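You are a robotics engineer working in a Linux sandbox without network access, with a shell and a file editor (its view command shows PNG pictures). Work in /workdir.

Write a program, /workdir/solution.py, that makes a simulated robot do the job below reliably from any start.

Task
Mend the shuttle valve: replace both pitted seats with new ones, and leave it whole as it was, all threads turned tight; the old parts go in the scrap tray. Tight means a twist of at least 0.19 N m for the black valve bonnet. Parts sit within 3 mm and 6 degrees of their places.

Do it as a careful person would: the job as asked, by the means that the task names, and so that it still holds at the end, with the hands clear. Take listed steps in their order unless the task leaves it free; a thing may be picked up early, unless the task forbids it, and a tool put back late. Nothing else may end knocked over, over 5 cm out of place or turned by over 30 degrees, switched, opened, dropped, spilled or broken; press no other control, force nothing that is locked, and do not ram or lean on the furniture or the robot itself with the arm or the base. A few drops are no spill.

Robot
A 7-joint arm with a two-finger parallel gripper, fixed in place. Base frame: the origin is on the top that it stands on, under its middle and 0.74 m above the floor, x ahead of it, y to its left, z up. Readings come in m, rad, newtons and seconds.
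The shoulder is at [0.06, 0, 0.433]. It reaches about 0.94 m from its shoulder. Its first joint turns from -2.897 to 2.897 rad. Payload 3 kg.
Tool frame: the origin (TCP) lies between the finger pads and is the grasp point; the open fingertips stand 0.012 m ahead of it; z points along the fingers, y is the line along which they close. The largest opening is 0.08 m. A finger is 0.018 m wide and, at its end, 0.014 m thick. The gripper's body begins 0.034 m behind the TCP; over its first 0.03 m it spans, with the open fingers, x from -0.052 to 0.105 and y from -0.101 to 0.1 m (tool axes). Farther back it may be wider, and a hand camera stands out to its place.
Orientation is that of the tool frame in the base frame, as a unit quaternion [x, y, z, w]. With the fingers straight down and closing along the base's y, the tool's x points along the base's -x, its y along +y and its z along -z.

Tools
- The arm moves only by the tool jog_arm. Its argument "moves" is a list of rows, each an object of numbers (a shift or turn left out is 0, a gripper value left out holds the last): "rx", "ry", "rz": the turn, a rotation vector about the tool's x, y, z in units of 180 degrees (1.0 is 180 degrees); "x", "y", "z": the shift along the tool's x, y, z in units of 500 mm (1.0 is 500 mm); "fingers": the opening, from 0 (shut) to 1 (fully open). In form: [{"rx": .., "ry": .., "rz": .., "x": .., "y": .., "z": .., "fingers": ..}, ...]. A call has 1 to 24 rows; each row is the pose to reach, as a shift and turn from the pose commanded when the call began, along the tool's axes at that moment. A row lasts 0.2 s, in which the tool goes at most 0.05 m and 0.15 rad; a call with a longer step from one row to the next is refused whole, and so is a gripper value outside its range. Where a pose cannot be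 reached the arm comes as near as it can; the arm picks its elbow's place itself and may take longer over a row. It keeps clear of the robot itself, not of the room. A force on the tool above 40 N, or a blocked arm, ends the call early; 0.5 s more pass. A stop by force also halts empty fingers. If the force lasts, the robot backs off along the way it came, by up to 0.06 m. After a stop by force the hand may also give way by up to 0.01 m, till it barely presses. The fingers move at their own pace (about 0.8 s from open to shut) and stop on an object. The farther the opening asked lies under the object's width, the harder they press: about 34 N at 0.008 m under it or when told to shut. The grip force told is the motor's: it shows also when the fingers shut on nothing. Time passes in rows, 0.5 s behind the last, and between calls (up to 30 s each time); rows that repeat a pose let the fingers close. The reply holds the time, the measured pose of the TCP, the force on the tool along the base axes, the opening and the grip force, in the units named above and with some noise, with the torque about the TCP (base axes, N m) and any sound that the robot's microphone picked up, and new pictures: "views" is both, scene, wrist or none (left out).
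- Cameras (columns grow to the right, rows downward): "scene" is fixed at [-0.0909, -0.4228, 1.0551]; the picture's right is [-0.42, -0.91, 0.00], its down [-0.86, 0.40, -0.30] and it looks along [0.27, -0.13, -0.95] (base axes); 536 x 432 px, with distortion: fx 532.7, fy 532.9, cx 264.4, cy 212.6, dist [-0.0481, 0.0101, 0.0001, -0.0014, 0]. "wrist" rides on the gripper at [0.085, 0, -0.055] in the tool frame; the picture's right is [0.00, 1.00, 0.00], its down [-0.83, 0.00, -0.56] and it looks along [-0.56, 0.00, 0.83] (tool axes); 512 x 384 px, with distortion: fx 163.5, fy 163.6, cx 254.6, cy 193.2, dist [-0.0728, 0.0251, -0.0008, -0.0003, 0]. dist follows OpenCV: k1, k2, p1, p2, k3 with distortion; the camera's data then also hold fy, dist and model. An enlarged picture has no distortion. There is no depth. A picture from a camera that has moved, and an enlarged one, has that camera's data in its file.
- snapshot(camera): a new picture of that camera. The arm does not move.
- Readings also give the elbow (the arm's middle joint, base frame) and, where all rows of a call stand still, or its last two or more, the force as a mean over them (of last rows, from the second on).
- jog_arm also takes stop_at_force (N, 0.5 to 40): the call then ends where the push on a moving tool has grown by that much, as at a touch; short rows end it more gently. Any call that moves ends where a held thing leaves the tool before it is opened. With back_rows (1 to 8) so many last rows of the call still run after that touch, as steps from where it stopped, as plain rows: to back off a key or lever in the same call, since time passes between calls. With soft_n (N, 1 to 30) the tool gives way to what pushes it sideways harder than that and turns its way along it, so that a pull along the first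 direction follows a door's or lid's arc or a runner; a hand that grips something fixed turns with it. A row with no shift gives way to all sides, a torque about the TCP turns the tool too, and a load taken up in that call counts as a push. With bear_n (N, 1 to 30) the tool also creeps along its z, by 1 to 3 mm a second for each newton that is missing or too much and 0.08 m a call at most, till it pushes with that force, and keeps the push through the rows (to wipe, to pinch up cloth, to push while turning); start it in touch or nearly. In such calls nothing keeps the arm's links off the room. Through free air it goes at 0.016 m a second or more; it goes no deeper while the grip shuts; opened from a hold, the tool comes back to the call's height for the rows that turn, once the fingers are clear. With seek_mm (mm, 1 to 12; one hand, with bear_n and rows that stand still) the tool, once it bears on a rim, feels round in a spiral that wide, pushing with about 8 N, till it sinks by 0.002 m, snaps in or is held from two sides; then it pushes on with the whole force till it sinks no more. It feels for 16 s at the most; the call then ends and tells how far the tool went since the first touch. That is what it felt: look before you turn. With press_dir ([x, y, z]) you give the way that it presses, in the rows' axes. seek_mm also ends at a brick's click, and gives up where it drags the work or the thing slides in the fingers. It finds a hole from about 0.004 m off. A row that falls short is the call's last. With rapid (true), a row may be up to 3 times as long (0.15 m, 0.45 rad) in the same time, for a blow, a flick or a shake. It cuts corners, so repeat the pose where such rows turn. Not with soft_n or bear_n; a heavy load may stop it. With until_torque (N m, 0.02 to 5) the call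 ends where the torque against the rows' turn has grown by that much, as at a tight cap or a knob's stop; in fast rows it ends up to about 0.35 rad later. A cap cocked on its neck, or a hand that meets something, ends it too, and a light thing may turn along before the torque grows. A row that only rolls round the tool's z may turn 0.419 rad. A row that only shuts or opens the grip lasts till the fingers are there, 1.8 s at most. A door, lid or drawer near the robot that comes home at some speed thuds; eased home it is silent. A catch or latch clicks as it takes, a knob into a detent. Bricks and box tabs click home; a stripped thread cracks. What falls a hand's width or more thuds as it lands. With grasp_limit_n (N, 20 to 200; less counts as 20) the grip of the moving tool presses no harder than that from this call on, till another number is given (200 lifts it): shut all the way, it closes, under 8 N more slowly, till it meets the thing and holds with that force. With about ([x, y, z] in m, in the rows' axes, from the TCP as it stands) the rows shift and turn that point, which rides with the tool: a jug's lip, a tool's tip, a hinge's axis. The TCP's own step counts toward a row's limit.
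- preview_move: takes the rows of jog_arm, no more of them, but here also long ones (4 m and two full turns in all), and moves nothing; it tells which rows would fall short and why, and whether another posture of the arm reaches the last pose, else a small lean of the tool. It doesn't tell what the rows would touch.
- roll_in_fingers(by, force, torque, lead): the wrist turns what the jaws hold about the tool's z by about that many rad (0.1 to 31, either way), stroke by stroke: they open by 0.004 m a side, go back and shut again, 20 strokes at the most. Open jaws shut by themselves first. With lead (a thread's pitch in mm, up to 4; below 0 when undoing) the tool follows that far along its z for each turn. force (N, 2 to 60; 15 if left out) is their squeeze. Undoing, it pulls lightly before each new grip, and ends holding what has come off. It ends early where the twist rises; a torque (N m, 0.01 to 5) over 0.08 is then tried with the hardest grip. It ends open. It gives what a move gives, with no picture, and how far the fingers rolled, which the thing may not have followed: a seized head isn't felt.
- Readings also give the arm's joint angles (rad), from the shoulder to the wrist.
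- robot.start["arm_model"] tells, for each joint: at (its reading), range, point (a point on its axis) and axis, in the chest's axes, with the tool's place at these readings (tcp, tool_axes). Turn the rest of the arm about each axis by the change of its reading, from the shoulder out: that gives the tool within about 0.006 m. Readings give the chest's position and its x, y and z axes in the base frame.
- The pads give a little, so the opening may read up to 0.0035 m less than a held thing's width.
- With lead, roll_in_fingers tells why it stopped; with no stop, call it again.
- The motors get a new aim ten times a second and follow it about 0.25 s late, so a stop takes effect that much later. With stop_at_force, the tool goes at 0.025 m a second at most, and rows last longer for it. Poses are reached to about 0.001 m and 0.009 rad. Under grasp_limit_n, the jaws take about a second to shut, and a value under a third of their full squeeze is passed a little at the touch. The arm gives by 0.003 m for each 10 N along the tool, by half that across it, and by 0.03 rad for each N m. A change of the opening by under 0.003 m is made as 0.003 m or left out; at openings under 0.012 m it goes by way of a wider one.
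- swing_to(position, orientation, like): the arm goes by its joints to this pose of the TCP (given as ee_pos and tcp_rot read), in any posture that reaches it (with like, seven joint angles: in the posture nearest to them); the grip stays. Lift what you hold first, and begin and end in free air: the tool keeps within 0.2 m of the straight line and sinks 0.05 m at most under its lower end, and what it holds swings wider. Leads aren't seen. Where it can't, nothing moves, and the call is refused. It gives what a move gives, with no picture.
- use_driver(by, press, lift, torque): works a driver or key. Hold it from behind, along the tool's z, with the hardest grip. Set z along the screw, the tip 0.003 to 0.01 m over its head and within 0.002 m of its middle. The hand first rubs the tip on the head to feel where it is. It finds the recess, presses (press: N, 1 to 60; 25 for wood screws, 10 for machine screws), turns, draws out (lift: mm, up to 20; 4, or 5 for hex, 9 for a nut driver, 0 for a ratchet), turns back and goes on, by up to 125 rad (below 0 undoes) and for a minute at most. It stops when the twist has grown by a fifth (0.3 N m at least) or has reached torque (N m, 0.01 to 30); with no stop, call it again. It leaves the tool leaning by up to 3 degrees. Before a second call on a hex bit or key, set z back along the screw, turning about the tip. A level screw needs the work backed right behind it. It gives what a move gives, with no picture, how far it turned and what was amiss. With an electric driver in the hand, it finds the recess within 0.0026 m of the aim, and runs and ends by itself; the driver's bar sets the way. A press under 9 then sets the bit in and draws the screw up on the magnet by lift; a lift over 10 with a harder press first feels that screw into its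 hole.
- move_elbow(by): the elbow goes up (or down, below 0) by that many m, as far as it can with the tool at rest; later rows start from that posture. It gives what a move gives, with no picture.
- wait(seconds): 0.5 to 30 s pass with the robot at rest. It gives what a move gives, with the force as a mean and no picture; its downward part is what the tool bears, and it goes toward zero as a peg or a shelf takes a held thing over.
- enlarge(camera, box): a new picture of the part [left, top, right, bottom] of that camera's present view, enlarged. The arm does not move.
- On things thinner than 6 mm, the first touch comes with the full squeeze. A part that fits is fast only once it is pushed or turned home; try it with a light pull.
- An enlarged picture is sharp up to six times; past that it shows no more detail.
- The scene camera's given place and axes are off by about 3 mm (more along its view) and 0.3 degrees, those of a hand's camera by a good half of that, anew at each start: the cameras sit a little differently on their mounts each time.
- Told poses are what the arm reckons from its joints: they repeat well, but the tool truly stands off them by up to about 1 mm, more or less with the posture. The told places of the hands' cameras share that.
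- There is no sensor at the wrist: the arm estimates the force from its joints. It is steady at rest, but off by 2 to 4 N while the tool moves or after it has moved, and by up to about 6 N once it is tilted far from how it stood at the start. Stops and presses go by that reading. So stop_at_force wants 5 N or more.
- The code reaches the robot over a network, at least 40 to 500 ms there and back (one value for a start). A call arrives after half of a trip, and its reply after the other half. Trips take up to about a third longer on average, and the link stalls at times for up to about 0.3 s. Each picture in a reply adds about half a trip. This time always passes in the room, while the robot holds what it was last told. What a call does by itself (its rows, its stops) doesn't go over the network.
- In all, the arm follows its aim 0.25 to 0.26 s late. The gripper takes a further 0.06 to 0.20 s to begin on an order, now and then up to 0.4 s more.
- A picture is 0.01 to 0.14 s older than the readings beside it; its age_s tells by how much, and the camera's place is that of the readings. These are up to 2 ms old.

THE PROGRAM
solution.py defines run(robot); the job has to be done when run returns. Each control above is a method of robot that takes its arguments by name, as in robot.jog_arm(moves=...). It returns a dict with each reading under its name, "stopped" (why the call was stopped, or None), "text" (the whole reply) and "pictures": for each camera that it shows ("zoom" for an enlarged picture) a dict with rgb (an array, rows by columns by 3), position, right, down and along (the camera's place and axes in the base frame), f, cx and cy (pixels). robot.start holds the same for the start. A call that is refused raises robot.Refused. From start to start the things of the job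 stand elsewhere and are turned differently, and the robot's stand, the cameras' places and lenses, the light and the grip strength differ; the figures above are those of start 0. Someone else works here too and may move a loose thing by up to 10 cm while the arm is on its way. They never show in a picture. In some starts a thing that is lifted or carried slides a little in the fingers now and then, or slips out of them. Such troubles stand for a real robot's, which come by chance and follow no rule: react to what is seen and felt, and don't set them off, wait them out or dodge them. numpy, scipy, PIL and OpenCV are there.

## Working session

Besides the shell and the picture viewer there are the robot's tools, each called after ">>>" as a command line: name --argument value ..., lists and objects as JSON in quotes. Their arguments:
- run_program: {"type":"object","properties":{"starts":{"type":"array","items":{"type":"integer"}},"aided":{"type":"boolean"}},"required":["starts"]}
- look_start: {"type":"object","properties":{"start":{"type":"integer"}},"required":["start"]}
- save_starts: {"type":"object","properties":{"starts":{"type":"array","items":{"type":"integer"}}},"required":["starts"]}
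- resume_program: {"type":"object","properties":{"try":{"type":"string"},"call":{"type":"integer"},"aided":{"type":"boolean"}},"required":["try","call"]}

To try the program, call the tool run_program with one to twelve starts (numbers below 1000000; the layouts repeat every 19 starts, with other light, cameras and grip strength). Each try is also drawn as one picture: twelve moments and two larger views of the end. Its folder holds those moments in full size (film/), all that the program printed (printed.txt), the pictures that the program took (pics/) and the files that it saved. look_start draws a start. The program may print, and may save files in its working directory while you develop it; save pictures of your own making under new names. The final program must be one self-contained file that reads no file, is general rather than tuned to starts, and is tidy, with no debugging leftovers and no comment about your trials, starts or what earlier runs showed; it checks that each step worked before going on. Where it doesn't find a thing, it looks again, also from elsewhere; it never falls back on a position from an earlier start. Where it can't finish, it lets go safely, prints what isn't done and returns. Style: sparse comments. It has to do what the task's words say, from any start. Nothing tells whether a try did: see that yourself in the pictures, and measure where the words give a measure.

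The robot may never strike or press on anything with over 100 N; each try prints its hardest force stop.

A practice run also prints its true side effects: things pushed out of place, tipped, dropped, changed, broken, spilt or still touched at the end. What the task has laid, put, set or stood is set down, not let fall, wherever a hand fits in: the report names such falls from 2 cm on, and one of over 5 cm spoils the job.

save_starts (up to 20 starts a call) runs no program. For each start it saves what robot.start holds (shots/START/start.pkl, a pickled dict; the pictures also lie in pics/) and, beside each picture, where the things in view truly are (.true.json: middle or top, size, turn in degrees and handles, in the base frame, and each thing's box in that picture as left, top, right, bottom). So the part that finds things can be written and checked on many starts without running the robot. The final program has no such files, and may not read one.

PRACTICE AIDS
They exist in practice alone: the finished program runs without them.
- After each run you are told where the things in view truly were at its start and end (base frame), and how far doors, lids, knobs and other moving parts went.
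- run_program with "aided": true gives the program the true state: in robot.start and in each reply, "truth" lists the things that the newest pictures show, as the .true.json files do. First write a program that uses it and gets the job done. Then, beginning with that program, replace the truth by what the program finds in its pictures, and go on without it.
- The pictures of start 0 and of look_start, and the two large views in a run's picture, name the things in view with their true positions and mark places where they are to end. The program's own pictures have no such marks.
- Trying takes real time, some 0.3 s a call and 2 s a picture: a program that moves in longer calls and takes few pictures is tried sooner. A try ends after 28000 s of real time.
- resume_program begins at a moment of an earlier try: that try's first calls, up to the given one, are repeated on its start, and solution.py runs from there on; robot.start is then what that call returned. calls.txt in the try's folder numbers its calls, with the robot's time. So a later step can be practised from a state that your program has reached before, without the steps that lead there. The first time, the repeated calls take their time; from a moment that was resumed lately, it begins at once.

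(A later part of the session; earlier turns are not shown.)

```bash
cd /workdir; ls; wc -l src/*; cat build.sh
```

```text
build.sh
cal.pkl
dev.py
ed.py
f2.py
fits.py
layouts.pkl
layouts.py
mont.py
pics
runs
shots
solution.py
src
src_021
src_ctx2
start0
survey.pkl
t1.py
t_cal.py
t_cal2.py
t_glob.py
t_leaf.py
t_neg.py
t_pad.py
t_plan.py
t_prof.py
t_prof2.py
t_reg.py
t_tray.py
t_vis.py
t_why.py
tools.py
tr.sh
trace.txt
v
x1.py
xlib.py
   80 src/a_head.py
   99 src/b_kin.py
  250 src/c_arm.py
  263 src/d_pic.py
   28 src/e_parts.py
   98 src/f_cue.py
   84 src/f_eye.py
  266 src/g_bench.py
  462 src/h_job.py
   58 src/x_aided.py
   66 src/x_collect.py
   24 src/x_dbg.py
   17 src/x_probe.py
   33 src/x_run.py
 1828 total
#!/bin/bash
# build.sh aided | debug | final
cd /workdir
case $1 in
 inject) L="src/[a-w]_*.py src/x_dbg.py src/x_run.py src/x_inject.py";;
 debug) L="src/[a-w]_*.py src/x_dbg.py src/x_run.py";;
 final) L="src/[a-w]_*.py";;
esac
python - $L <<'P'
import sys
open('solution.py','w').write('\n\n\n'.join(open(f).read().strip('\n') for f in sys.argv[1:])+'\n')
P
python -c "import solution"
```

```bash
cd /workdir; cat src/a_head.py src/b_kin.py src/c_arm.py
```

```text
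"""Mend the shuttle valve: open it, swap both seats, close it and turn it tight."""
import collections
import contextlib
import itertools
import math

import cv2
import numpy as np
from scipy import ndimage
from scipy.spatial import ConvexHull
from scipy.spatial.transform import Rotation

UP = np.array([0.0, 0.0, 1.0])
TIP = 0.012
FULL_OPEN = 0.08
CARRY_HEIGHT = 0.11
YAWS = np.radians(np.arange(0, 360, 10))


class Trouble(Exception):
    """A step did not work."""


class Lost(Trouble):
    """The held part has left the fingers."""

    def __init__(self, where):
        super().__init__("a part slipped out of the fingers")
        self.where = where


def wrap(angle):
    return (angle + math.pi) % math.tau - math.pi


def unit(v):
    return v / np.maximum(np.linalg.norm(v, axis=-1, keepdims=True), 1e-12)


def rot_z(angle):
    angle = np.asarray(angle, float)
    m = np.zeros(angle.shape + (3, 3))
    m[..., 0, 0] = m[..., 1, 1] = np.cos(angle)
    m[..., 1, 0] = np.sin(angle)
    m[..., 0, 1] = -m[..., 1, 0]
    m[..., 2, 2] = 1
    return m


def rot_y(angle):
    return rot_z(angle)[..., [1, 2, 0], :][..., [1, 2, 0]]


def tool_axes(yaw, lean=0.0):
    """Fingers down, the camera's side towards yaw; a positive lean raises that side."""
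    return rot_z(yaw + math.pi) @ rot_y(math.pi + lean)


def grid(*axes):
    return np.stack(np.meshgrid(*axes, indexing="ij"), -1).reshape(-1, len(axes))


def span(reach, step):
    count = math.ceil(reach / step)
    return np.arange(-count, count + 1) * step


def ring(radius, z, count=24):
    a = np.arange(count) * math.tau / count
    return np.stack([radius * np.cos(a), radius * np.sin(a), np.full(count, z)], -1)


def flat(point, z=0.0):
    return np.array([point[0], point[1], z])


def apart(a, b):
    return np.linalg.norm(np.asarray(a)[..., :2] - np.asarray(b)[..., :2], axis=-1)


class Kinematics:
    """The arm as a chain of turns about z, y, z, y, z, y, z."""

    def __init__(self, start):
        model = start["arm_model"]
        points = np.array(model["point"] + [model["tcp"]]) + start["chest position"]
        frames = self.frames(np.array(model["at"]))
        self.shoulder = points[0]
        self.links = [f.T @ d for f, d in zip(frames, np.diff(points, axis=0))]
        self.low, self.high = np.array(model["range"]).T

    @staticmethod
    def frames(q):
        turns = [(rot_y if i % 2 else rot_z)(q[..., i]) for i in range(7)]
        return list(itertools.accumulate(turns, np.matmul))

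    def forward(self, q):
        """The places of the joints and of the TCP, and the joints' frames."""
        frames = self.frames(q)
        steps = [f @ link for f, link in zip(frames, self.links)]
        return list(itertools.accumulate(steps, initial=self.shoulder + 0 * steps[0])), frames

    def margin(self, q):
        return np.minimum(q - self.low, self.high - q).min(-1)

    def azimuth(self, point):
        return math.atan2(point[1] - self.shoulder[1], point[0] - self.shoulder[0])

    def swivel(self, q):
        """How far the elbow leans out of the upright plane through shoulder and wrist."""
        places, _ = self.forward(q)
        line, elbow = unit(places[5] - self.shoulder), places[3] - self.shoulder
        return math.asin(min(abs(unit(np.cross(UP, line)) @ unit(elbow - line * (line @ elbow))), 1))

    def inverse(self, position, axes, q7, near=None):
        """The joint angles for a pose with the last joint at q7, or None."""
        upper, fore = self.links[1] + self.links[2], self.links[3]
        hand = axes @ rot_z(-q7)
        reach = position - hand @ (self.links[5] + self.links[6]) - self.shoulder
        a, b = np.linalg.norm(upper), np.linalg.norm(fore)
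        bend = (reach @ reach - a * a - b * b) / (2 * a * b)
        if abs(bend) > 0.985:
            return None
        q4 = math.acos(bend) + math.atan2(upper[0], upper[2]) - math.atan2(fore[0], fore[2])
        along = (rot_y(-q4) @ upper + fore)[2]
        x, y, z = hand.T @ reach
        if abs(along) >= math.hypot(x, z):
            return None
        swing = math.acos(along / math.hypot(x, z))
        q6 = wrap(-swing - math.atan2(x, z))
        q5 = math.atan2(y, math.hypot(x, z) * math.sin(swing))
        m = hand @ rot_y(-q6) @ rot_z(-q5) @ rot_y(-q4)
        q1, q2, q3 = math.atan2(m[1, 2], m[0, 2]), math.acos(min(m[2, 2], 1)), math.atan2(m[2, 1], -m[2, 0])
        options = [(q1, q2, q3), (wrap(q1 + math.pi), -q2, wrap(q3 + math.pi))]
        if q2 < 0.02:
            q1 = self.azimuth(position) if near is None else near[0]
            options = [(q1, 0.0, wrap(math.atan2(m[1, 0], m[0, 0]) - q1))]
        options = [np.array([*o, q4, q5, q6, q7]) for o in options]
        options = [q for q in options if self.margin(q) > 0.02]
        key = (lambda q: abs(q[2])) if near is None else (lambda q: np.abs(q - near).sum())
        return min(options, key=key, default=None)


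class Solid:
    """A convex obstacle, given by its bounding planes in a frame that stands on the bench."""

    def __init__(self, origin, yaw, planes):
        planes = np.array(planes, float)
        self.normals = planes[:, :3] @ rot_z(yaw).T
        self.offsets = planes[:, 3] + self.normals @ flat(origin)

    @classmethod
    def box(cls, origin, yaw, xs, ys, top, extra=()):
        sides = [(-1, 0, 0, -xs[0]), (1, 0, 0, xs[1]), (0, -1, 0, -ys[0]), (0, 1, 0, ys[1])]
        return cls(origin, yaw, [*sides, (0, 0, 1, top), *extra])

    @classmethod
    def post(cls, origin, radius, top):
        return cls(origin, 0.0, [(*n, radius) for n in ring(1, 0, 8)] + [(0, 0, 1, top)])

    @classmethod
    def level(cls, top):
        return cls((0, 0), 0.0, [(0, 0, 1, top)])

    def distance(self, points):
        return (points @ self.normals.T - self.offsets).max(-1)


def hand_shape(opening):
    """Points on the gripper in the tool frame, each with the room that it needs."""
    side = opening / 2
    fingers = [(x, s * (side + y), z, 0.001) for x in (-0.009, 0.009) for s in (-1, 1)
               for y, z in ((0, TIP), (0.014, TIP), (0.018, -0.01), (0.03, -0.032))]
    body = grid((-0.052, -0.024, 0.004, 0.034), np.linspace(-0.101, 0.101, 11), (-0.034, -0.11), (0.003,))
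    camera = grid((0.058, 0.082, 0.105), (-0.028, 0, 0.028), (-0.034, -0.085), (0.005,))
    wrist = [(0, 0, z, 0.065) for z in (-0.13, -0.19, -0.25)]
    return np.vstack([fingers, body, camera, wrist])


class Stance:
    """A way to hold the hand over a place: its yaw, lean and last joint."""

    def __init__(self, yaw, lean, q7):
        self.yaw, self.lean, self.q7 = yaw, lean, q7
        self.axes = tool_axes(yaw, lean)

    def turned(self, angle):
        return Stance(self.yaw + angle, self.lean, self.q7 - angle)


class Arm:
    """Moves the hand, and keeps it and the arm off the known obstacles."""

    def __init__(self, robot):
        self.robot = robot
        self.reading = robot.start
        self.kin = Kinematics(robot.start)
        self.aim, self.aim_axes = self.position, self.axes
        self.opening = self.width = self.gap
        self.load = None
        self.room = {
            "bench": Solid.level(0.0),
            "stand": Solid.box((0, 0), 0.0, (-0.2, 0.152), (-0.138, 0.223), 0.1),
            "mast": Solid.post((-0.16, 0.17), 0.035, 2.0),
        }

    @property
    def position(self):
        return np.array(self.reading["ee_pos"], float)

    @property
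    def axes(self):
        return Rotation.from_quat(self.reading["tcp_rot"]).as_matrix()

    @property
    def yaw(self):
        return math.atan2(*self.axes[1::-1, 0])

    @property
    def joints(self):
        return np.array(self.reading["joint angles"], float)

    @property
    def gap(self):
        return self.reading["finger_gap"]

    @property
    def held(self):
        """The load's pose in the room."""
        return self.load.moved(self.position, self.axes)

    def hold(self, pose):
        self.load = pose.moved(-self.position).moved(0.0, self.axes.T)

    def grips(self, width):
        self.width = width
        return -0.004 < self.gap - width < 0.0075

    def call(self, tool, **arguments):
        self.reading = getattr(self.robot, tool)(**arguments)
        return self.reading

    def check_load(self):
        if self.load is None:
            return
        if self.reading["stopped"]:
            self.call("wait", seconds=0.5)
        if not self.grips(self.width):
            where, self.load = self.held.middle, None
            raise Lost(where)

    def shape(self):
        if self.load is None:
            return hand_shape(self.opening)
        outline = self.load.outline()
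        return np.vstack([hand_shape(self.gap), np.c_[outline, np.zeros(len(outline))]])

    def distances(self, postures, shape, ignore=()):
        """The free distance, by posture, point of the shape or the forearm, and obstacle."""
        places, frames = self.kin.forward(np.asarray(postures))
        hand = places[7][:, None] + shape[:, :3] @ frames[6].transpose(0, 2, 1)
        elbow, wrist, across = places[3], places[5], frames[4][..., 1]
        links = [elbow + t * (wrist - elbow) + s * across for t in (0, 0.3, 0.55, 0.8, 1) for s in (-0.05, 0, 0.05)]
        points = np.concatenate([hand, np.stack(links, 1)], 1)
        radii = np.r_[shape[:, 3], np.full(len(links), 0.068)]
        solids = [solid for name, solid in self.room.items() if name not in ignore]
        return np.stack([solid.distance(points) - radii for solid in solids], -1)

    def strain(self, postures, shape, ignore):
        """How awkward these postures are; infinite where they touch something."""
        free = self.distances(postures, shape, ignore).min(0)
        swivel = self.kin.swivel(postures[0])
        if free.min() <= 0 or swivel > 0.6:
            return math.inf
        comfort = np.where(shape[:, 3] < 0.002, 0.008, 0.035)
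        comfort = np.r_[comfort, np.full(len(free) - len(shape), 0.035)]
        tight = max(1 - (free[:, 1:].min(1) / comfort).min(), 0)
        limits = max(1 - self.kin.margin(postures).min() / 0.2, 0)
        stretched = max(0.9 - postures[:, 3].min(), 0)
        wound = max(np.abs(postures[:, 6] + 0.8).max() - 1.5, 0)
        return 8 * tight ** 2 + 5 * limits ** 2 + 20 * stretched + 2 * wound ** 2 + 4 * swivel

    def stances(self, points, shape, yaws=YAWS, leans=(0.0,), ignore=(), turns=(0.0,)):
        """Cost and stance, best first, of the ways to reach all points(axes), also when turned."""
        found = []
        for lean, swivels in itertools.product(leans, ((0.0,), (-0.25, 0.25, -0.5, 0.5), (-0.75, 0.75))):
            price = 20 * abs(lean - leans[0])
            if found and min(cost for cost, _ in found) < price + 1:
                continue
            for yaw, swivel in itertools.product(yaws, swivels):
                places = points(tool_axes(yaw, lean))
                stance = Stance(yaw, lean, wrap(self.kin.azimuth(places[0]) - yaw + math.pi + swivel + 0.8) - 0.8)
                postures = []
                for place, turned in itertools.product(places, map(stance.turned, turns)):
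                    postures.append(self.kin.inverse(place, turned.axes, turned.q7, postures[-1] if postures else None))
                    if postures[-1] is None:
                        break
                else:
                    cost = price + self.strain(np.array(postures), shape, ignore) + 0.1 * abs(stance.q7 - self.joints[6])
                    found += [(cost, stance)] if cost < math.inf else []
        return sorted(found, key=lambda item: item[0])

    def stance(self, points, shape, **options):
        found = self.stances(points, shape, **options)
        if not found:
            raise Trouble("the hand cannot get there")
        return found[0][1]

    def ladder(self, posture):
        """Like postures, each with the hand higher, up to a plain one over the same part of the bench."""
        rungs = [posture]
        while True:
            places, frames = self.kin.forward(rungs[-1])
            outward = unit(flat(places[7] - self.kin.shoulder))
            options = [self.kin.inverse(places[7] + 0.06 * UP + shift * outward, frames[6], rungs[-1][6] + roll, rungs[-1])
                       for shift in (0, 0.03, -0.03) for roll in span(0.9, 0.3)]
            options = [q for q in options if q is not None and self.kin.margin(q) > 0.1]
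            if places[7][2] > 0.36 or not options:
                return rungs + [np.array([self.kin.azimuth(places[7]), 0.05, 0, 1.75, 0, 1.34, rungs[-1][6]])]
            rungs.append(min(options, key=lambda q: np.abs(q - rungs[-1]).sum() + 8 * self.kin.swivel(q)))

    def route(self, goal):
        """The postures of the shortest way to the goal by straight joint moves, clear of the room."""
        start, shape = self.joints, self.shape()
        ends = self.distances([start, goal], shape).min((0, 1))

        def clear(a, b, room):
            wanted = np.minimum(ends - 0.005, room)
            wanted[0] = min(ends[0] - 0.02, CARRY_HEIGHT - 0.01)
            path = np.linspace(a, b, 3 + int(np.abs(b - a).max() / 0.04))
            return (self.distances(path, shape).min((0, 1)) >= wanted).all()

        def length(way):
            return (1 + np.abs(np.diff(way, axis=0)).max(1)).sum()

        for room in (0.035, 0.02, 0.01):
            ways = [[start]]
            for node in [goal] if clear(start, goal, room) else self.ladder(start)[1:] + self.ladder(goal)[::-1]:
                longer = sorted(([*way, node] for way in ways), key=length)
                ways += itertools.islice((way for way in longer if clear(*way[-2:], room)), 1)
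            if ways[-1][-1] is goal:
                legs = zip(ways[-1], ways[-1][1:])
                return np.vstack([np.linspace(a, b, 2 + int(np.abs(b - a)[:6].max() / 1.1))[1:] for a, b in legs])
        raise Trouble("there is no clear way for the arm")

    def travel(self, position, stance):
        goal = self.kin.inverse(position, stance.axes, stance.q7)
        if goal is None:
            raise Trouble("the place is out of reach")
        route = self.route(goal)
        for posture in route[:-1]:
            places, frames = self.kin.forward(posture)
            self.swing(places[7], frames[6], posture)
        self.swing(position, stance.axes, goal)
        self.call("wait", seconds=0.5)
        self.check_load()

    def swing(self, position, axes, posture):
        try:
            self.call("swing_to", position=position.tolist(), like=posture.tolist(),
                      orientation=Rotation.from_matrix(axes).as_quat().tolist())
        except self.robot.Refused:
            for between in np.linspace(self.joints, posture, 5)[1:-1]:
                places, frames = self.kin.forward(between)
                self.glide(places[7], frames[6])
            self.glide(position, axes)
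            return
        arrived = not self.reading["stopped"] and np.linalg.norm(self.position - position) < 0.005
        self.aim, self.aim_axes = (position, axes) if arrived else (self.position, self.axes)
        self.check_load()
        if not arrived:
            raise Trouble("the arm was held up on its way")

    def play(self, path, **options):
        """Run rows of (position, axes, opening); tells whether they ran without a stop."""
        rows = []
        for position, axes, opening in path:
            shift = self.aim_axes.T @ (position - self.aim) / 0.5
            spin = Rotation.from_matrix(self.aim_axes.T @ axes).as_rotvec() / math.pi
            values = np.round(np.r_[shift, spin, opening / FULL_OPEN], 7).tolist()
            rows.append(dict(zip(("x", "y", "z", "rx", "ry", "rz", "fingers"), values)))
        origin, way = self.aim, unit(path[-1][0] - self.aim)
        reading = self.call("jog_arm", moves=rows, **options)
        stop, short = reading["stopped"], "out of reach" in reading["text"]
        self.aim, self.aim_axes, self.opening = path[-1]
        if stop and "row's line" in stop:
            self.aim = origin + way * (way @ (self.position - origin))
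        elif stop or short:
            self.aim, self.aim_axes = self.position, self.axes
        self.check_load()
        if short:
            raise Trouble("the arm cannot follow")
        return not stop

    def move(self, position=None, axes=None, step=0.025, turn=0.14, rest=0, **options):
        """Go straight to a pose; tells whether it got there without a stop."""
        position = self.aim if position is None else position
        shift = position - self.aim
        spin = Rotation.from_matrix((self.aim_axes if axes is None else axes) @ self.aim_axes.T).as_rotvec()
        count = max(1, math.ceil(np.linalg.norm(shift) / step), math.ceil(np.linalg.norm(spin) / turn))
        shares = np.r_[np.arange(1, count + 1) / count, np.ones(rest)]
        path = [(self.aim + s * shift, Rotation.from_rotvec(s * spin).as_matrix() @ self.aim_axes, self.opening)
                for s in shares]
        return all(self.play(path[i:i + 24], **options) for i in range(0, len(path), 24))

    def glide(self, position=None, axes=None, **options):
        if not self.move(position, axes, **options):
            raise Trouble("the hand has met something")

    def feel(self, position, force=6, **options):
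        """Creep to a place; tells whether it was reached. A stop counts only if it comes again at once."""
        while not self.move(position, stop_at_force=force, **options):
            stopped_at = self.position
            self.glide(self.aim - 0.003 * unit(position - self.aim))
            if self.move(position, step=0.002, stop_at_force=force):
                return True
            if np.linalg.norm(self.position - stopped_at) < 0.002:
                return False
        return True

    def seek(self):
        """Bear down lightly and feel round till the load sinks into its hole."""
        down = (-UP @ self.aim_axes).tolist()
        self.play([(self.aim, self.aim_axes, self.opening)] * 2, bear_n=8, seek_mm=2, press_dir=down)
        self.aim, self.aim_axes = self.position, self.axes

    def fingers(self, opening, **options):
        if options or opening != self.opening:
            self.play([(self.aim, self.aim_axes, opening)], **options)
```

```bash
cd /workdir; cat src/d_pic.py src/e_parts.py src/f_cue.py src/f_eye.py
```

```text
class Picture:
    """A picture with its camera."""

    def __init__(self, data):
        self.rgb = np.asarray(data["rgb"], np.float32)
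        self.position = np.array(data["position"], float)
        self.axes = np.array([data["right"], data["down"], data["along"]], float)
        self.focal = np.array([data["f"], data.get("fy", data["f"])], float)
        self.centre = np.array([data["cx"], data["cy"]], float)
        self.dist = np.array(data.get("dist", np.zeros(5)), float)
        self.size = np.array(self.rgb.shape[1::-1])

    def project(self, points):
        local = (points - self.position) @ self.axes.T
        xy = np.clip(local[..., :2] / np.maximum(local[..., 2:], 1e-6), -3, 3)
        if self.dist.any():
            k1, k2, p1, p2, k3 = self.dist
            x, y = xy[..., 0], xy[..., 1]
            r = x * x + y * y
            xy = np.stack([x * k + 2 * p1 * x * y + p2 * (r + 2 * x * x),
                           y * k + 2 * p2 * x * y + p1 * (r + 2 * y * y)], -1)
        return xy * self.focal + self.centre

    def inside(self, pixels, border=1):
        return ((pixels >= border) & (pixels <= self.size - 1 - border)).all(-1)

    def scale(self, point):
        """Pixels to the metre at that point."""
        return self.focal[0] / max((point - self.position) @ self.axes[2], 1e-3)

    def edge_map(self, sigma):
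        """The colour gradient's outer product (xx, xy, yy), scaled to the height of a step."""
        smooth = cv2.GaussianBlur(np.log(self.rgb + 30), (0, 0), sigma)
        gy, gx = (g * 2.5 * sigma for g in np.gradient(smooth, axis=(0, 1)))
        return np.dstack([(gx * gx).mean(2), (gx * gy).mean(2), (gy * gy).mean(2)])

    def contrast(self, sigma):
        return np.sqrt(self.edge_map(sigma)[..., ::2].sum(2))


def sample(image, pixels):
    uv = pixels.reshape(-1, 2).astype(np.float32)
    padded = np.vstack([uv, np.zeros((-len(uv) % 1024, 2), np.float32)]).reshape(-1, 1024, 2)
    values = cv2.remap(image, padded, None, cv2.INTER_LINEAR)
    return values.reshape(-1, *image.shape[2:])[:len(uv)].reshape(pixels.shape[:-1] + image.shape[2:])


def edge_strength(edge_map, pixels, normals):
    """How strong an edge with that normal lies at each pixel."""
    xx, xy, yy = np.moveaxis(sample(edge_map, pixels), -1, 0)
    u, v = normals[..., 0], normals[..., 1]
    across = np.maximum(xx * u * u + 2 * xy * u * v + yy * v * v, 0)
    return np.maximum(np.sqrt(across) - np.sqrt(np.maximum(xx + yy - across, 0)), 0)


class Edges:
    """Points on a model's edges, with their directions, to be laid over a picture."""

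    def __init__(self, picture, points, tangents, least=12):
        seen = picture.inside(picture.project(points), 3)
        self.picture, self.points, self.tangents = picture, points[seen], tangents[seen]
        self.count = max(len(self.points), least)

    def normals(self):
        along = unit(self.picture.project(self.points + 1e-4 * self.tangents) - self.picture.project(self.points))
        return along[:, ::-1] * (1, -1)

    def scores(self, edge_map, shifts):
        """The share of the model that lies on edges, for each shift."""
        if len(self.points) < 12:
            return np.zeros(len(shifts))
        strength = edge_strength(edge_map, self.picture.project(self.points + shifts[:, None]), self.normals())
        return (strength / (strength + 0.08)).sum(1) / self.count

    def offsets(self, edge_map, reach):
        """The distance to the nearest edge along each normal, and that edge's weight."""
        steps = np.arange(-reach - 0.5, reach + 0.75, 0.5)
        normals = self.normals()[:, None]
        strength = edge_strength(edge_map, self.picture.project(self.points)[:, None] + steps[:, None] * normals, normals)
        before, middle, after = strength[:, :-2], strength[:, 1:-1], strength[:, 2:]
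        peaks = np.where((middle > before) & (middle >= after), middle, 0)
        best = (peaks * np.exp(-(steps[1:-1] / reach) ** 2)).argmax(1)
        a, b, c, peak = (m[np.arange(len(best)), best] for m in (before, middle, after, peaks))
        fine = np.clip(0.5 * (a - c) / np.minimum(a - 2 * b + c, -1e-9), -1, 1)
        return steps[1:-1][best] + 0.5 * fine, peak ** 2 / (peak ** 2 + 0.06 ** 2)

    def refine(self, pivot, freedoms, rounds=8):
        """Settle on the picture's edges; each freedom is the likely shift and turn (6 numbers).

        Gives the shift of the pivot, the turn about it and the share of the model that is seen.
        """
        freedoms = np.array(freedoms, float)
        amounts, start, tangents = np.zeros(len(freedoms)), self.points, self.tangents
        if len(start) < 12:
            return np.zeros(3), np.eye(3), 0.0
        edge_map = self.picture.edge_map(1.2)
        for reach in np.linspace(5, 2, rounds):
            offsets, weights = self.offsets(edge_map, reach)
            weights = weights / (1 + (offsets / (0.4 * reach)) ** 2) ** 2
            drift = freedoms[:, None, :3] + np.cross(freedoms[:, None, 3:], self.points - pivot)
            moved = self.picture.project(self.points + 0.01 * drift) - self.picture.project(self.points)
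            slope = (100 * moved * self.normals()).sum(-1)
            weighted = slope * weights * 40 / len(weights)
            amounts += np.linalg.solve(weighted @ slope.T + np.eye(len(amounts)), weighted @ offsets - amounts)
            shift, spin = np.split(amounts @ freedoms, 2)
            turn = Rotation.from_rotvec(spin).as_matrix()
            self.points, self.tangents = (start - pivot) @ turn.T + pivot + shift, tangents @ turn.T
        offsets, weights = self.offsets(edge_map, 2)
        return shift, turn, weights[np.abs(offsets) < 1.3].sum() / self.count


def shifting(*vectors):
    return [np.r_[v, 0, 0, 0] for v in vectors]


def turning(*vectors):
    return [np.r_[0, 0, 0, v] for v in vectors]


def segments(pairs, spacing=0.001):
    points, tangents = [], []
    for a, b in np.array(pairs, float):
        count = max(2, int(np.linalg.norm(b - a) / spacing))
        points.append(a + (np.arange(count)[:, None] + 0.5) / count * (b - a))
        tangents.append(np.tile(unit(b - a), (count, 1)))
    return np.vstack(points), np.vstack(tangents)


class Part:
    """A shape in mm: round profiles of (radius, height) pairs from its foot up, and upright prisms."""

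    def __init__(self, outer=(), inner=(), bands=(), prisms=(), enough=0.4):
        self.outer, self.inner, bands = (np.array(p, float).reshape(-1, 2) / 1000 for p in (outer, inner, bands))
        self.circles = np.vstack([self.outer, self.inner, bands])
        self.prisms = [(np.array(corners, float) / 1000, low / 1000, high / 1000) for corners, low, high in prisms]
        self.lines = [line for corners, low, high in self.prisms for a, b in zip(corners, np.roll(corners, -1, 0))
                      for line in ((flat(a, low), flat(b, low)), (flat(a, high), flat(b, high)), (flat(a, low), flat(a, high)))]
        self.hull = np.vstack([ring(r, z, 12) for r, z in self.outer] + self.lines)
        self.radius, self.height = np.linalg.norm(self.hull[:, :2], axis=1).max(), self.hull[:, 2].max()
        self.size, self.enough = max(self.radius, self.height / 2.2), enough

    def covers(self, points, skin=1e-4):
        radius, z = np.linalg.norm(points[..., :2], axis=-1), points[..., 2]
        solid = np.zeros(z.shape, bool)
        if len(self.outer):
            solid = (radius < np.interp(z, *self.outer.T[::-1], 0, 0) - skin) & (z < self.height - skin)
        for corners, low, high in self.prisms:
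            inward = unit(np.roll(corners, -1, 0) - corners)[:, ::-1] * (-1, 1)
            depth = (points[..., :2] @ inward.T - (corners * inward).sum(1)).min(-1)
            solid |= (depth > skin) & (z > low + skin) & (z < high - skin)
        if len(self.inner):
            solid &= radius > np.interp(z, *self.inner.T[::-1], 0) + skin
        return solid


class Pose:
    """Where a part is: the middle of its foot and its axes, with the share of its edges that was seen."""

    def __init__(self, part, foot, axes=np.eye(3), support=0.0):
        self.part, self.foot, self.axes, self.support = part, np.array(foot, float), axes, support
        self.axis = axes[:, 2]
        self.middle, self.top = self.at(part.height / 2), self.at(part.height)
        self.tilt = math.acos(np.clip(self.axis[2], -1, 1))
        self.askew, self.lying = self.tilt > 0.1, self.tilt > 0.75
        self.yaw = math.atan2(*axes[1::-1, 2 if self.askew else 0])

    def at(self, height):
        return self.foot + height * self.axis

    def world(self, points):
        return np.asarray(points) @ self.axes.T + self.foot

    def local(self, points):
        return (points - self.foot) @ self.axes

    def moved(self, shift, turn=np.eye(3), pivot=0.0):
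        return Pose(self.part, turn @ (self.foot - pivot) + pivot + shift, turn @ self.axes, self.support)

    def turned(self, angle):
        return self.moved(0.0, rot_z(angle), self.middle)

    def flipped(self):
        return Pose(self.part, self.top, self.axes * (-1, 1, -1), self.support)

    def outline(self):
        return self.world(self.part.hull)

    @property
    def base(self):
        """The point under the middle that is level with the lowest edge."""
        return flat(self.middle, self.outline()[:, 2].min())

    @property
    def sure(self):
        return self.support > self.part.enough - 0.07 * self.askew

    @property
    def peak(self):
        return self.outline()[:, 2].max()

    def edges(self, picture, screens=(), spacing=0.001):
        """The rims, flanks and ridges that the camera sees past the part itself and the screens."""
        part, lines = self.part, list(self.part.lines)
        x, y, _ = self.local(picture.position)
        for (r0, z0), (r1, z1) in zip(part.outer, part.outer[1:]):
            for side in (-1, 1) if r0 == r1 and math.hypot(x, y) > 1.2 * r0 else ():
                spoke = rot_z(math.atan2(y, x) + side * math.acos(r0 / math.hypot(x, y)))[:, 0] * r0
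                lines.append((flat(spoke, z0), flat(spoke, z1)))
        pieces = [segments(lines, spacing)] if lines else []
        for radius, z in part.circles:
            rim = ring(radius, z, max(12, int(math.tau * radius / spacing)))
            pieces.append((rim, unit(np.cross(UP, rim))))
        points, tangents = (np.vstack(column) for column in zip(*pieces))
        points, tangents = self.world(points), tangents @ self.axes.T
        facing = np.flatnonzero(unscreened(picture, points, [self]))
        _, distinct = np.unique(picture.project(points[facing]) // 2.5 @ (1, 1e4), return_index=True)
        points, tangents = points[facing[distinct]], tangents[facing[distinct]]
        seen = unscreened(picture, points, screens)
        return Edges(picture, points[seen], tangents[seen], len(points) / 2)


def resting(part, point, yaw=0.0, tilt=0.0):
    """The part on a level face, its middle over that point of the face."""
    pose = Pose(part, np.zeros(3), rot_z(yaw) @ rot_y(tilt) @ rot_z(math.pi / 2 * (tilt > 0)))
    return pose.moved(point - pose.base)


def unscreened(picture, points, screens):
    sights = picture.position - points
    depths = np.geomspace(0.0005, np.linalg.norm(sights, axis=1).min(), 70)
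    return ~buried(points[:, None] + unit(sights)[:, None] * depths[:, None], screens).any(1)


def buried(points, poses, skin=1e-4):
    inside = np.zeros(points.shape[:-1], bool)
    for pose in poses:
        inside |= pose.part.covers(pose.local(points), skin)
    return inside


def match(picture, guesses, reach, freedoms, screens=(), ways=np.eye(3)[:2], keep=3, taken=None):
    """The pose that fits best: each guess is shifted along the ways, not into taken places, and the best settle."""
    pixel = 1 / picture.scale(guesses[0].middle)
    step = max(2 * pixel, 0.0005, np.max(reach) / 16)
    spacing = max(3 * pixel, 0.001, guesses[0].part.radius / 25)
    shifts = grid(*[span(r, step) for r in np.broadcast_to(reach, len(ways))]) @ np.array(ways)
    edge_map, ranked = picture.edge_map(max(0.6 * step / pixel, 1.2)), []
    for guess in guesses:
        scores = guess.edges(picture, screens, 1.5 * spacing).scores(edge_map, shifts)
        if taken:
            scores[taken(guess.middle + shifts)] = 0
        ranked.append((scores.max(), guess.moved(shifts[scores.argmax()])))
    settled = []
    for _, pose in sorted(ranked, key=lambda item: -item[0])[:keep]:
        shift, turn, pose.support = pose.edges(picture, screens, spacing).refine(pose.middle, freedoms)
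        settled.append(pose.moved(shift, turn, pose.middle))
    return max(settled, key=lambda pose: pose.support)


ON_LEVEL = shifting(*np.diag([0.003, 0.003, 0.0005])) + turning(0.05 * UP)

ANY_WAY = shifting(*np.eye(3) * 0.004) + turning(*np.eye(3) * 0.1)
def rectangle(half_x, half_y, x=0, y=0):
    return [(x - half_x, y - half_y), (x + half_x, y - half_y), (x + half_x, y + half_y), (x - half_x, y + half_y)]


SEAT = Part(outer=[(10.85, 0), (11.85, 1), (11.85, 20.9), (10.85, 22)],
            inner=[(6.85, 0), (5.35, 1.6), (5.35, 20.4), (6.85, 22)],
            bands=[(11.75, 9.4), (11.75, 12.2)])
SHUTTLE = Part(outer=[(3.3, 0), (4.8, 2), (4.8, 13), (9.3, 13), (9.9, 13.7), (9.9, 25.6), (9.3, 26.3), (4.8, 26.3),
                      (4.8, 37.3), (3.3, 39.3)])
BONNET = Part(outer=[(20, 0), (20, 12), (17, 17), (17, 63), (10.5, 77), (10.5, 92), (9.5, 93)],
              prisms=[(ring(20.8, 0, 6)[:, :2], 63.8, 76.3)])
NECK = Part(outer=[(16.3, 1.5), (16.3, 10.5), (15.2, 12.5)], inner=[(12.3, 1), (12.3, 11), (13, 12.5)])
BODY = Part(prisms=[(rectangle(70, 40), 0, 8), (rectangle(40, 30), 8, 54)])
HOLDER = Part(inner=[(5.5, 5), (5.5, 15), (6.5, 16)], prisms=[(rectangle(22, 18), 0, 16)])
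TRAY = Part(prisms=[(rectangle(70, 2, y=48), 4, 28), (rectangle(70, 2, y=-48), 4, 28), (rectangle(2, 46, x=68), 4, 28),
                    (rectangle(2, 46, x=-68), 4, 28), (rectangle(70, 50), 0, 4)], enough=0.3)

HOLDER_PLACE = (-0.18, -0.01, 0.0)
LEAFLET_HALF, LEAFLET_TOP, LEAFLET_DEPTH = 0.21, (0.14, 0.265), 0.193
BODY_TOP, TRAY_FLOOR, HOLDER_FLOOR = 0.054, 0.004, 0.005
LOWER_SEAT_FOOT, SHUTTLE_FOOT, UPPER_SEAT_FOOT, LOOSE_BONNET_FOOT = 0.058, 0.067, 0.093, 0.060
PITCH, STROKE, STROKES = 0.0015, math.tau / 3, 12

# A grip: the part's width there, and the TCP's height over its foot.
Grip = collections.namedtuple("Grip", "width height")
SEAT_MIDDLE, SEAT_TOP = Grip(0.024, 0.015), Grip(0.024, 0.0225)
SHUTTLE_PIN, BONNET_HEX = Grip(0.0096, 0.0393), Grip(0.036, 0.068)
RAISING_GRIPS = {SEAT: Grip(0.024, 0.012), SHUTTLE: Grip(0.02, 0.0265), BONNET: Grip(0.038, 0.07)}
def silhouette(picture, points, margin=2):
    """The pixels that the hull of these points covers."""
    mask = np.zeros(picture.rgb.shape[:2], np.uint8)
    ahead = points[(points - picture.position) @ picture.axes[2] > 0.005]
    if len(ahead) > 2:
        hull = cv2.convexHull(np.clip(picture.project(ahead), -5000, 5000).round().astype(np.int32))
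        cv2.fillConvexPoly(mask, hull, 1)
        cv2.polylines(mask, [hull], True, 1, 2 * margin + 1)
    return mask > 0


class Overview:
    """A wide picture, with maps from -1 to 1 of what is red, dark and printed; 0 where the hand hides the view."""

    def __init__(self, picture, hidden):
        self.picture, self.open = picture, ~hidden
        tone = np.log(cv2.GaussianBlur(picture.rgb, (0, 0), 0.7) + 30)
        light = tone.mean(2) - np.median(tone.mean(2)[self.open])
        ink = (picture.contrast(1.0) > 0.12) & self.open
        share = cv2.GaussianBlur(ink.astype(np.float32), (0, 0), 9) / (cv2.GaussianBlur(self.open.astype(np.float32), (0, 0), 9) + 0.01)
        near = np.ones((5, 5), np.uint8)
        cues = {"red": cv2.dilate((tone[..., 0] - tone[..., 1:].max(2) - 0.45) / 0.2, near),
                "dark": (-light - 0.35) / 0.2,
                "white": cv2.dilate((light - 0.15) / 0.15, near),
                "print": (share - 0.12) / 0.1}
        self.cues = {name: (np.clip(cue, -1, 1) * self.open).astype(np.float32) for name, cue in cues.items()}

    def cue(self, name, points):
        return sample(self.cues[name], self.picture.project(points))

    def spots(self, level):
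        """The points of that level where something small stands out, and how strongly."""
        xx, xy, yy = np.moveaxis(cv2.GaussianBlur(self.picture.edge_map(1.0) * self.open[..., None], (0, 0), 2.5), -1, 0)
        strength = np.sqrt(np.maximum((xx + yy) / 2 - np.hypot((xx - yy) / 2, xy), 0)) * self.open
        line = span(0.7, 0.002)
        cells = grid(line, line, [0.0]).reshape(len(line), len(line), 3) + flat(self.picture.position, level)
        laid = sample(strength.astype(np.float32), self.picture.project(cells))
        peaks = (laid == ndimage.maximum_filter(laid, 21)) & (laid > 0.03)
        return cells[peaks], laid[peaks]


def likely_places(views, marks, centre, count):
    """Score, place and yaw where the marks (cue, weight, points) best fit the views, best first."""
    step, reach, pad = 0.006, 0.72, 70
    line = span(reach + pad * step, step)
    size, cells = len(line) - 2 * pad, grid(line, line, [0.0]).reshape(len(line), len(line), 3) + flat(centre)
    layers = {(name, z): np.mean([view.cue(name, cells + z * UP) for view in views], 0)
              for name, _, points in marks for z in set(points[:, 2])}
    best, best_yaw = np.full((size, size), -np.inf), np.zeros((size, size))
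    for yaw in np.radians(np.arange(0, 360, 4)):
        score = np.zeros((size, size), np.float32)
        for name, weight, points in marks:
            for (i, j), z in zip((points @ rot_z(yaw).T / step).round().astype(int)[:, :2] + pad, points[:, 2]):
                score += weight / len(points) * layers[name, z][i:i + size, j:j + size]
        best_yaw[score > best] = yaw
        best = np.maximum(best, score)
    peaks = np.argwhere(best == ndimage.maximum_filter(best, 11))
    found = [(best[i, j], cells[i + pad, j + pad], best_yaw[i, j]) for i, j in peaks]
    return sorted(found, key=lambda item: -item[0])[:count]


def on_leaflet(across, up):
    """Points of the leaflet's face, in a frame at the middle of its front foot."""
    return grid(across, up) @ np.array([(LEAFLET_HALF, 0, 0), (0, *LEAFLET_TOP)])


LEAFLET_MARKS = [("print", 1.0, on_leaflet(np.linspace(-0.9, 0.9, 8), np.linspace(0.08, 0.92, 6))),
                 ("print", -0.3, on_leaflet((-1.25, 1.25), np.linspace(0.08, 0.92, 6))),
                 ("print", -0.2, grid(np.linspace(-0.18, 0.18, 6), [-0.05], [0.0])),
                 ("dark", -0.5, on_leaflet(np.linspace(-0.9, 0.9, 8), np.linspace(0.08, 0.92, 6)))]
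VALVE_MARKS = [("red", 1.0, np.array([(0, 0, 0.142)])),
               ("red", 0.6, grid((-0.053, 0.053), [0.0], [0.04])),
               ("dark", 0.5, grid([0.0], [0.0], (0.08, 0.1, 0.12))),
               ("dark", 0.7, grid((-0.06, 0.06), (-0.03, 0.03), [0.008])),
               ("dark", -0.5, grid((-0.095, 0.095), (-0.06, 0.0, 0.06), [0.0])),
               ("red", -1.0, grid((-0.06, 0.06), (-0.035, 0.035), [0.008])),
               ("white", 0.4, np.array([flat(HOLDER_PLACE, 0.016)]))]
TRAY_MARKS = [("red", 1.0, grid(np.linspace(-0.06, 0.06, 5), np.linspace(-0.04, 0.04, 4), [0.02])),
              ("red", -0.3, grid((-0.09, 0.09), (-0.04, 0.0, 0.04), [0.02])),
              ("red", -0.3, grid((-0.06, 0.0, 0.06), (-0.07, 0.07), [0.02]))]


def fit_leaflet(views, guesses):
    """The share of the leaflet's outline that shows, and its place and yaw, near the best of the guesses."""
    corners = on_leaflet((-1, 1), (0, 1))[[0, 2, 3, 1]]
    points, tangents = segments(list(zip(corners, np.roll(corners, -1, 0))), 0.02)

    def settle(place, yaw, reach, step, sigma):
        shifts, options = grid(span(reach, step), span(reach, step), [0.0]), []
        maps = [view.picture.edge_map(sigma) * view.open[..., None] for view in views]
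        for turned in yaw + span(3.5 * reach, 5 * step):
            laid = [Edges(view.picture, points @ rot_z(turned).T + place, tangents @ rot_z(turned).T) for view in views]
            scores = sum(edges.scores(edge_map, shifts) * len(edges.points) for edges, edge_map in zip(laid, maps))
            options.append((scores.max() / len(points) / len(views), place + shifts[scores.argmax()], turned))
        return max(options, key=lambda option: option[0])

    rough = [settle(place, yaw, 0.056, 0.008, 2.5) for _, place, yaw in guesses]
    return max((settle(place, yaw, 0.012, 0.003, 1.2) for _, place, yaw in rough), key=lambda option: option[0])
def pad_edges(gap):
    """The outline of the dark finger pads, in the tool frame."""
    x, front, back, half = 0.00825, 0.01015, -0.00545, gap / 2
    lines = []
    for s in (-1, 1):
        inner, outer, side = s * (half + 0.002), s * (half + 0.0075), s * (half + 0.00945)
        lines += [((x, inner, front), (x, outer, front)), ((-x, inner, back), (-x, outer, back)),
                  ((x, side, front - 0.002), (x, side, back + 0.002))]
    return segments(lines, 0.0005)


def camera_error(picture, position, axes, gap):
    """The shift and turn (tool frame) that bring the hand's camera to its true place, and how surely the pads tell them."""
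    points, tangents = pad_edges(gap)
    edges = Edges(picture, points @ axes.T + position, tangents @ axes.T)
    steps = span(0.007, 0.0007)
    shifts = grid(steps, steps, steps)
    coarse = shifts[edges.scores(picture.edge_map(2), shifts).argmax()]
    edges.points = edges.points + coarse
    fine, turn, support = edges.refine(picture.position, shifting(*np.eye(3) * 0.003) + turning(0.005 * picture.axes[2]))
    return -(coarse + fine) @ axes, axes.T @ turn.T @ axes, support


class Eyes:
    """The two cameras; the hand's camera is placed from the tool, on which it rides."""

    def __init__(self, robot, arm):
        self.robot, self.arm = robot, arm
        self.scene, self.wrist = (Picture(robot.start["pictures"][name]) for name in ("scene", "wrist"))
        self.mount, self.mount_axes = (self.wrist.position - arm.position) @ arm.axes, self.wrist.axes @ arm.axes
        self.twist = np.eye(3)

    def placed(self, picture, camera):
        if camera == "wrist":
            axes = self.arm.axes
            picture.position = self.arm.position + axes @ self.mount
            picture.axes = picture.axes @ (axes @ self.twist @ axes.T).T
        return picture

    def view(self, camera):
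        """The camera as it stands now, with an earlier picture."""
        self.wrist.axes = self.mount_axes @ self.arm.axes.T
        return self.placed(self.wrist if camera == "wrist" else self.scene, camera)

    def shot(self, camera):
        return self.placed(Picture(self.robot.snapshot(camera=camera)["pictures"][camera]), camera)

    def zoom(self, point, radius, camera="wrist"):
        """An enlarged picture of a ball round the point."""
        view = self.view(camera)
        pixels = view.project(point + radius * unit(grid(*[(-1.0, 0.0, 1.0)] * 3)))
        low, high = pixels.min(0), pixels.max(0)
        size = view.size * np.clip(((high - low) / view.size).max(), 1 / 6, 0.9)
        corner = np.clip((low + high - size) / 2, 0, view.size - size)
        box = [int(round(v)) for v in (*corner, *(corner + size))]
        return self.placed(Picture(self.robot.enlarge(camera=camera, box=box)["pictures"]["zoom"]), camera)

    def calibrate(self):
        """Find the hand camera's true place from the pads; tells whether they showed clearly."""
        arm = self.arm
        picture = self.zoom(arm.position, 0.3 * arm.gap + 0.017)
        shift, turn, support = camera_error(picture, arm.position, arm.axes, arm.gap)
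        if support > 0.75:
            self.mount, self.twist = self.mount + shift, turn @ self.twist
        return support > 0.75

    def fingers(self):
        half = self.arm.gap * 500
        shape = Part(prisms=[(rectangle(9, 8, y=s * (half + 8)), -40, 11) for s in (-1, 1)])
        return Pose(shape, self.arm.position, self.arm.axes)

    def overview(self):
        """A wide picture from the hand, less what the hand and its load hide."""
        arm, picture = self.arm, self.shot("wrist")
        half, pieces = arm.gap / 2, []
        for side in (-1, 1):
            pad = grid((-0.012, 0.012), side * (half + np.array([-0.001, 0.018])), (0.013, -0.005))
            root = grid((-0.013, 0.013), side * (half + np.array([0.014, 0.04])), [-0.036])
            pieces += [pad, np.vstack([pad[1::2], root])]
        pieces += [] if arm.load is None else [arm.load.outline()]
        hidden = np.any([silhouette(picture, piece @ arm.axes.T + arm.position) for piece in pieces], 0)
        palm = picture.project(arm.position + arm.axes @ (0.03, 0, -0.034))
        hidden[int(palm[1]):] = True
        return Overview(picture, hidden)
```

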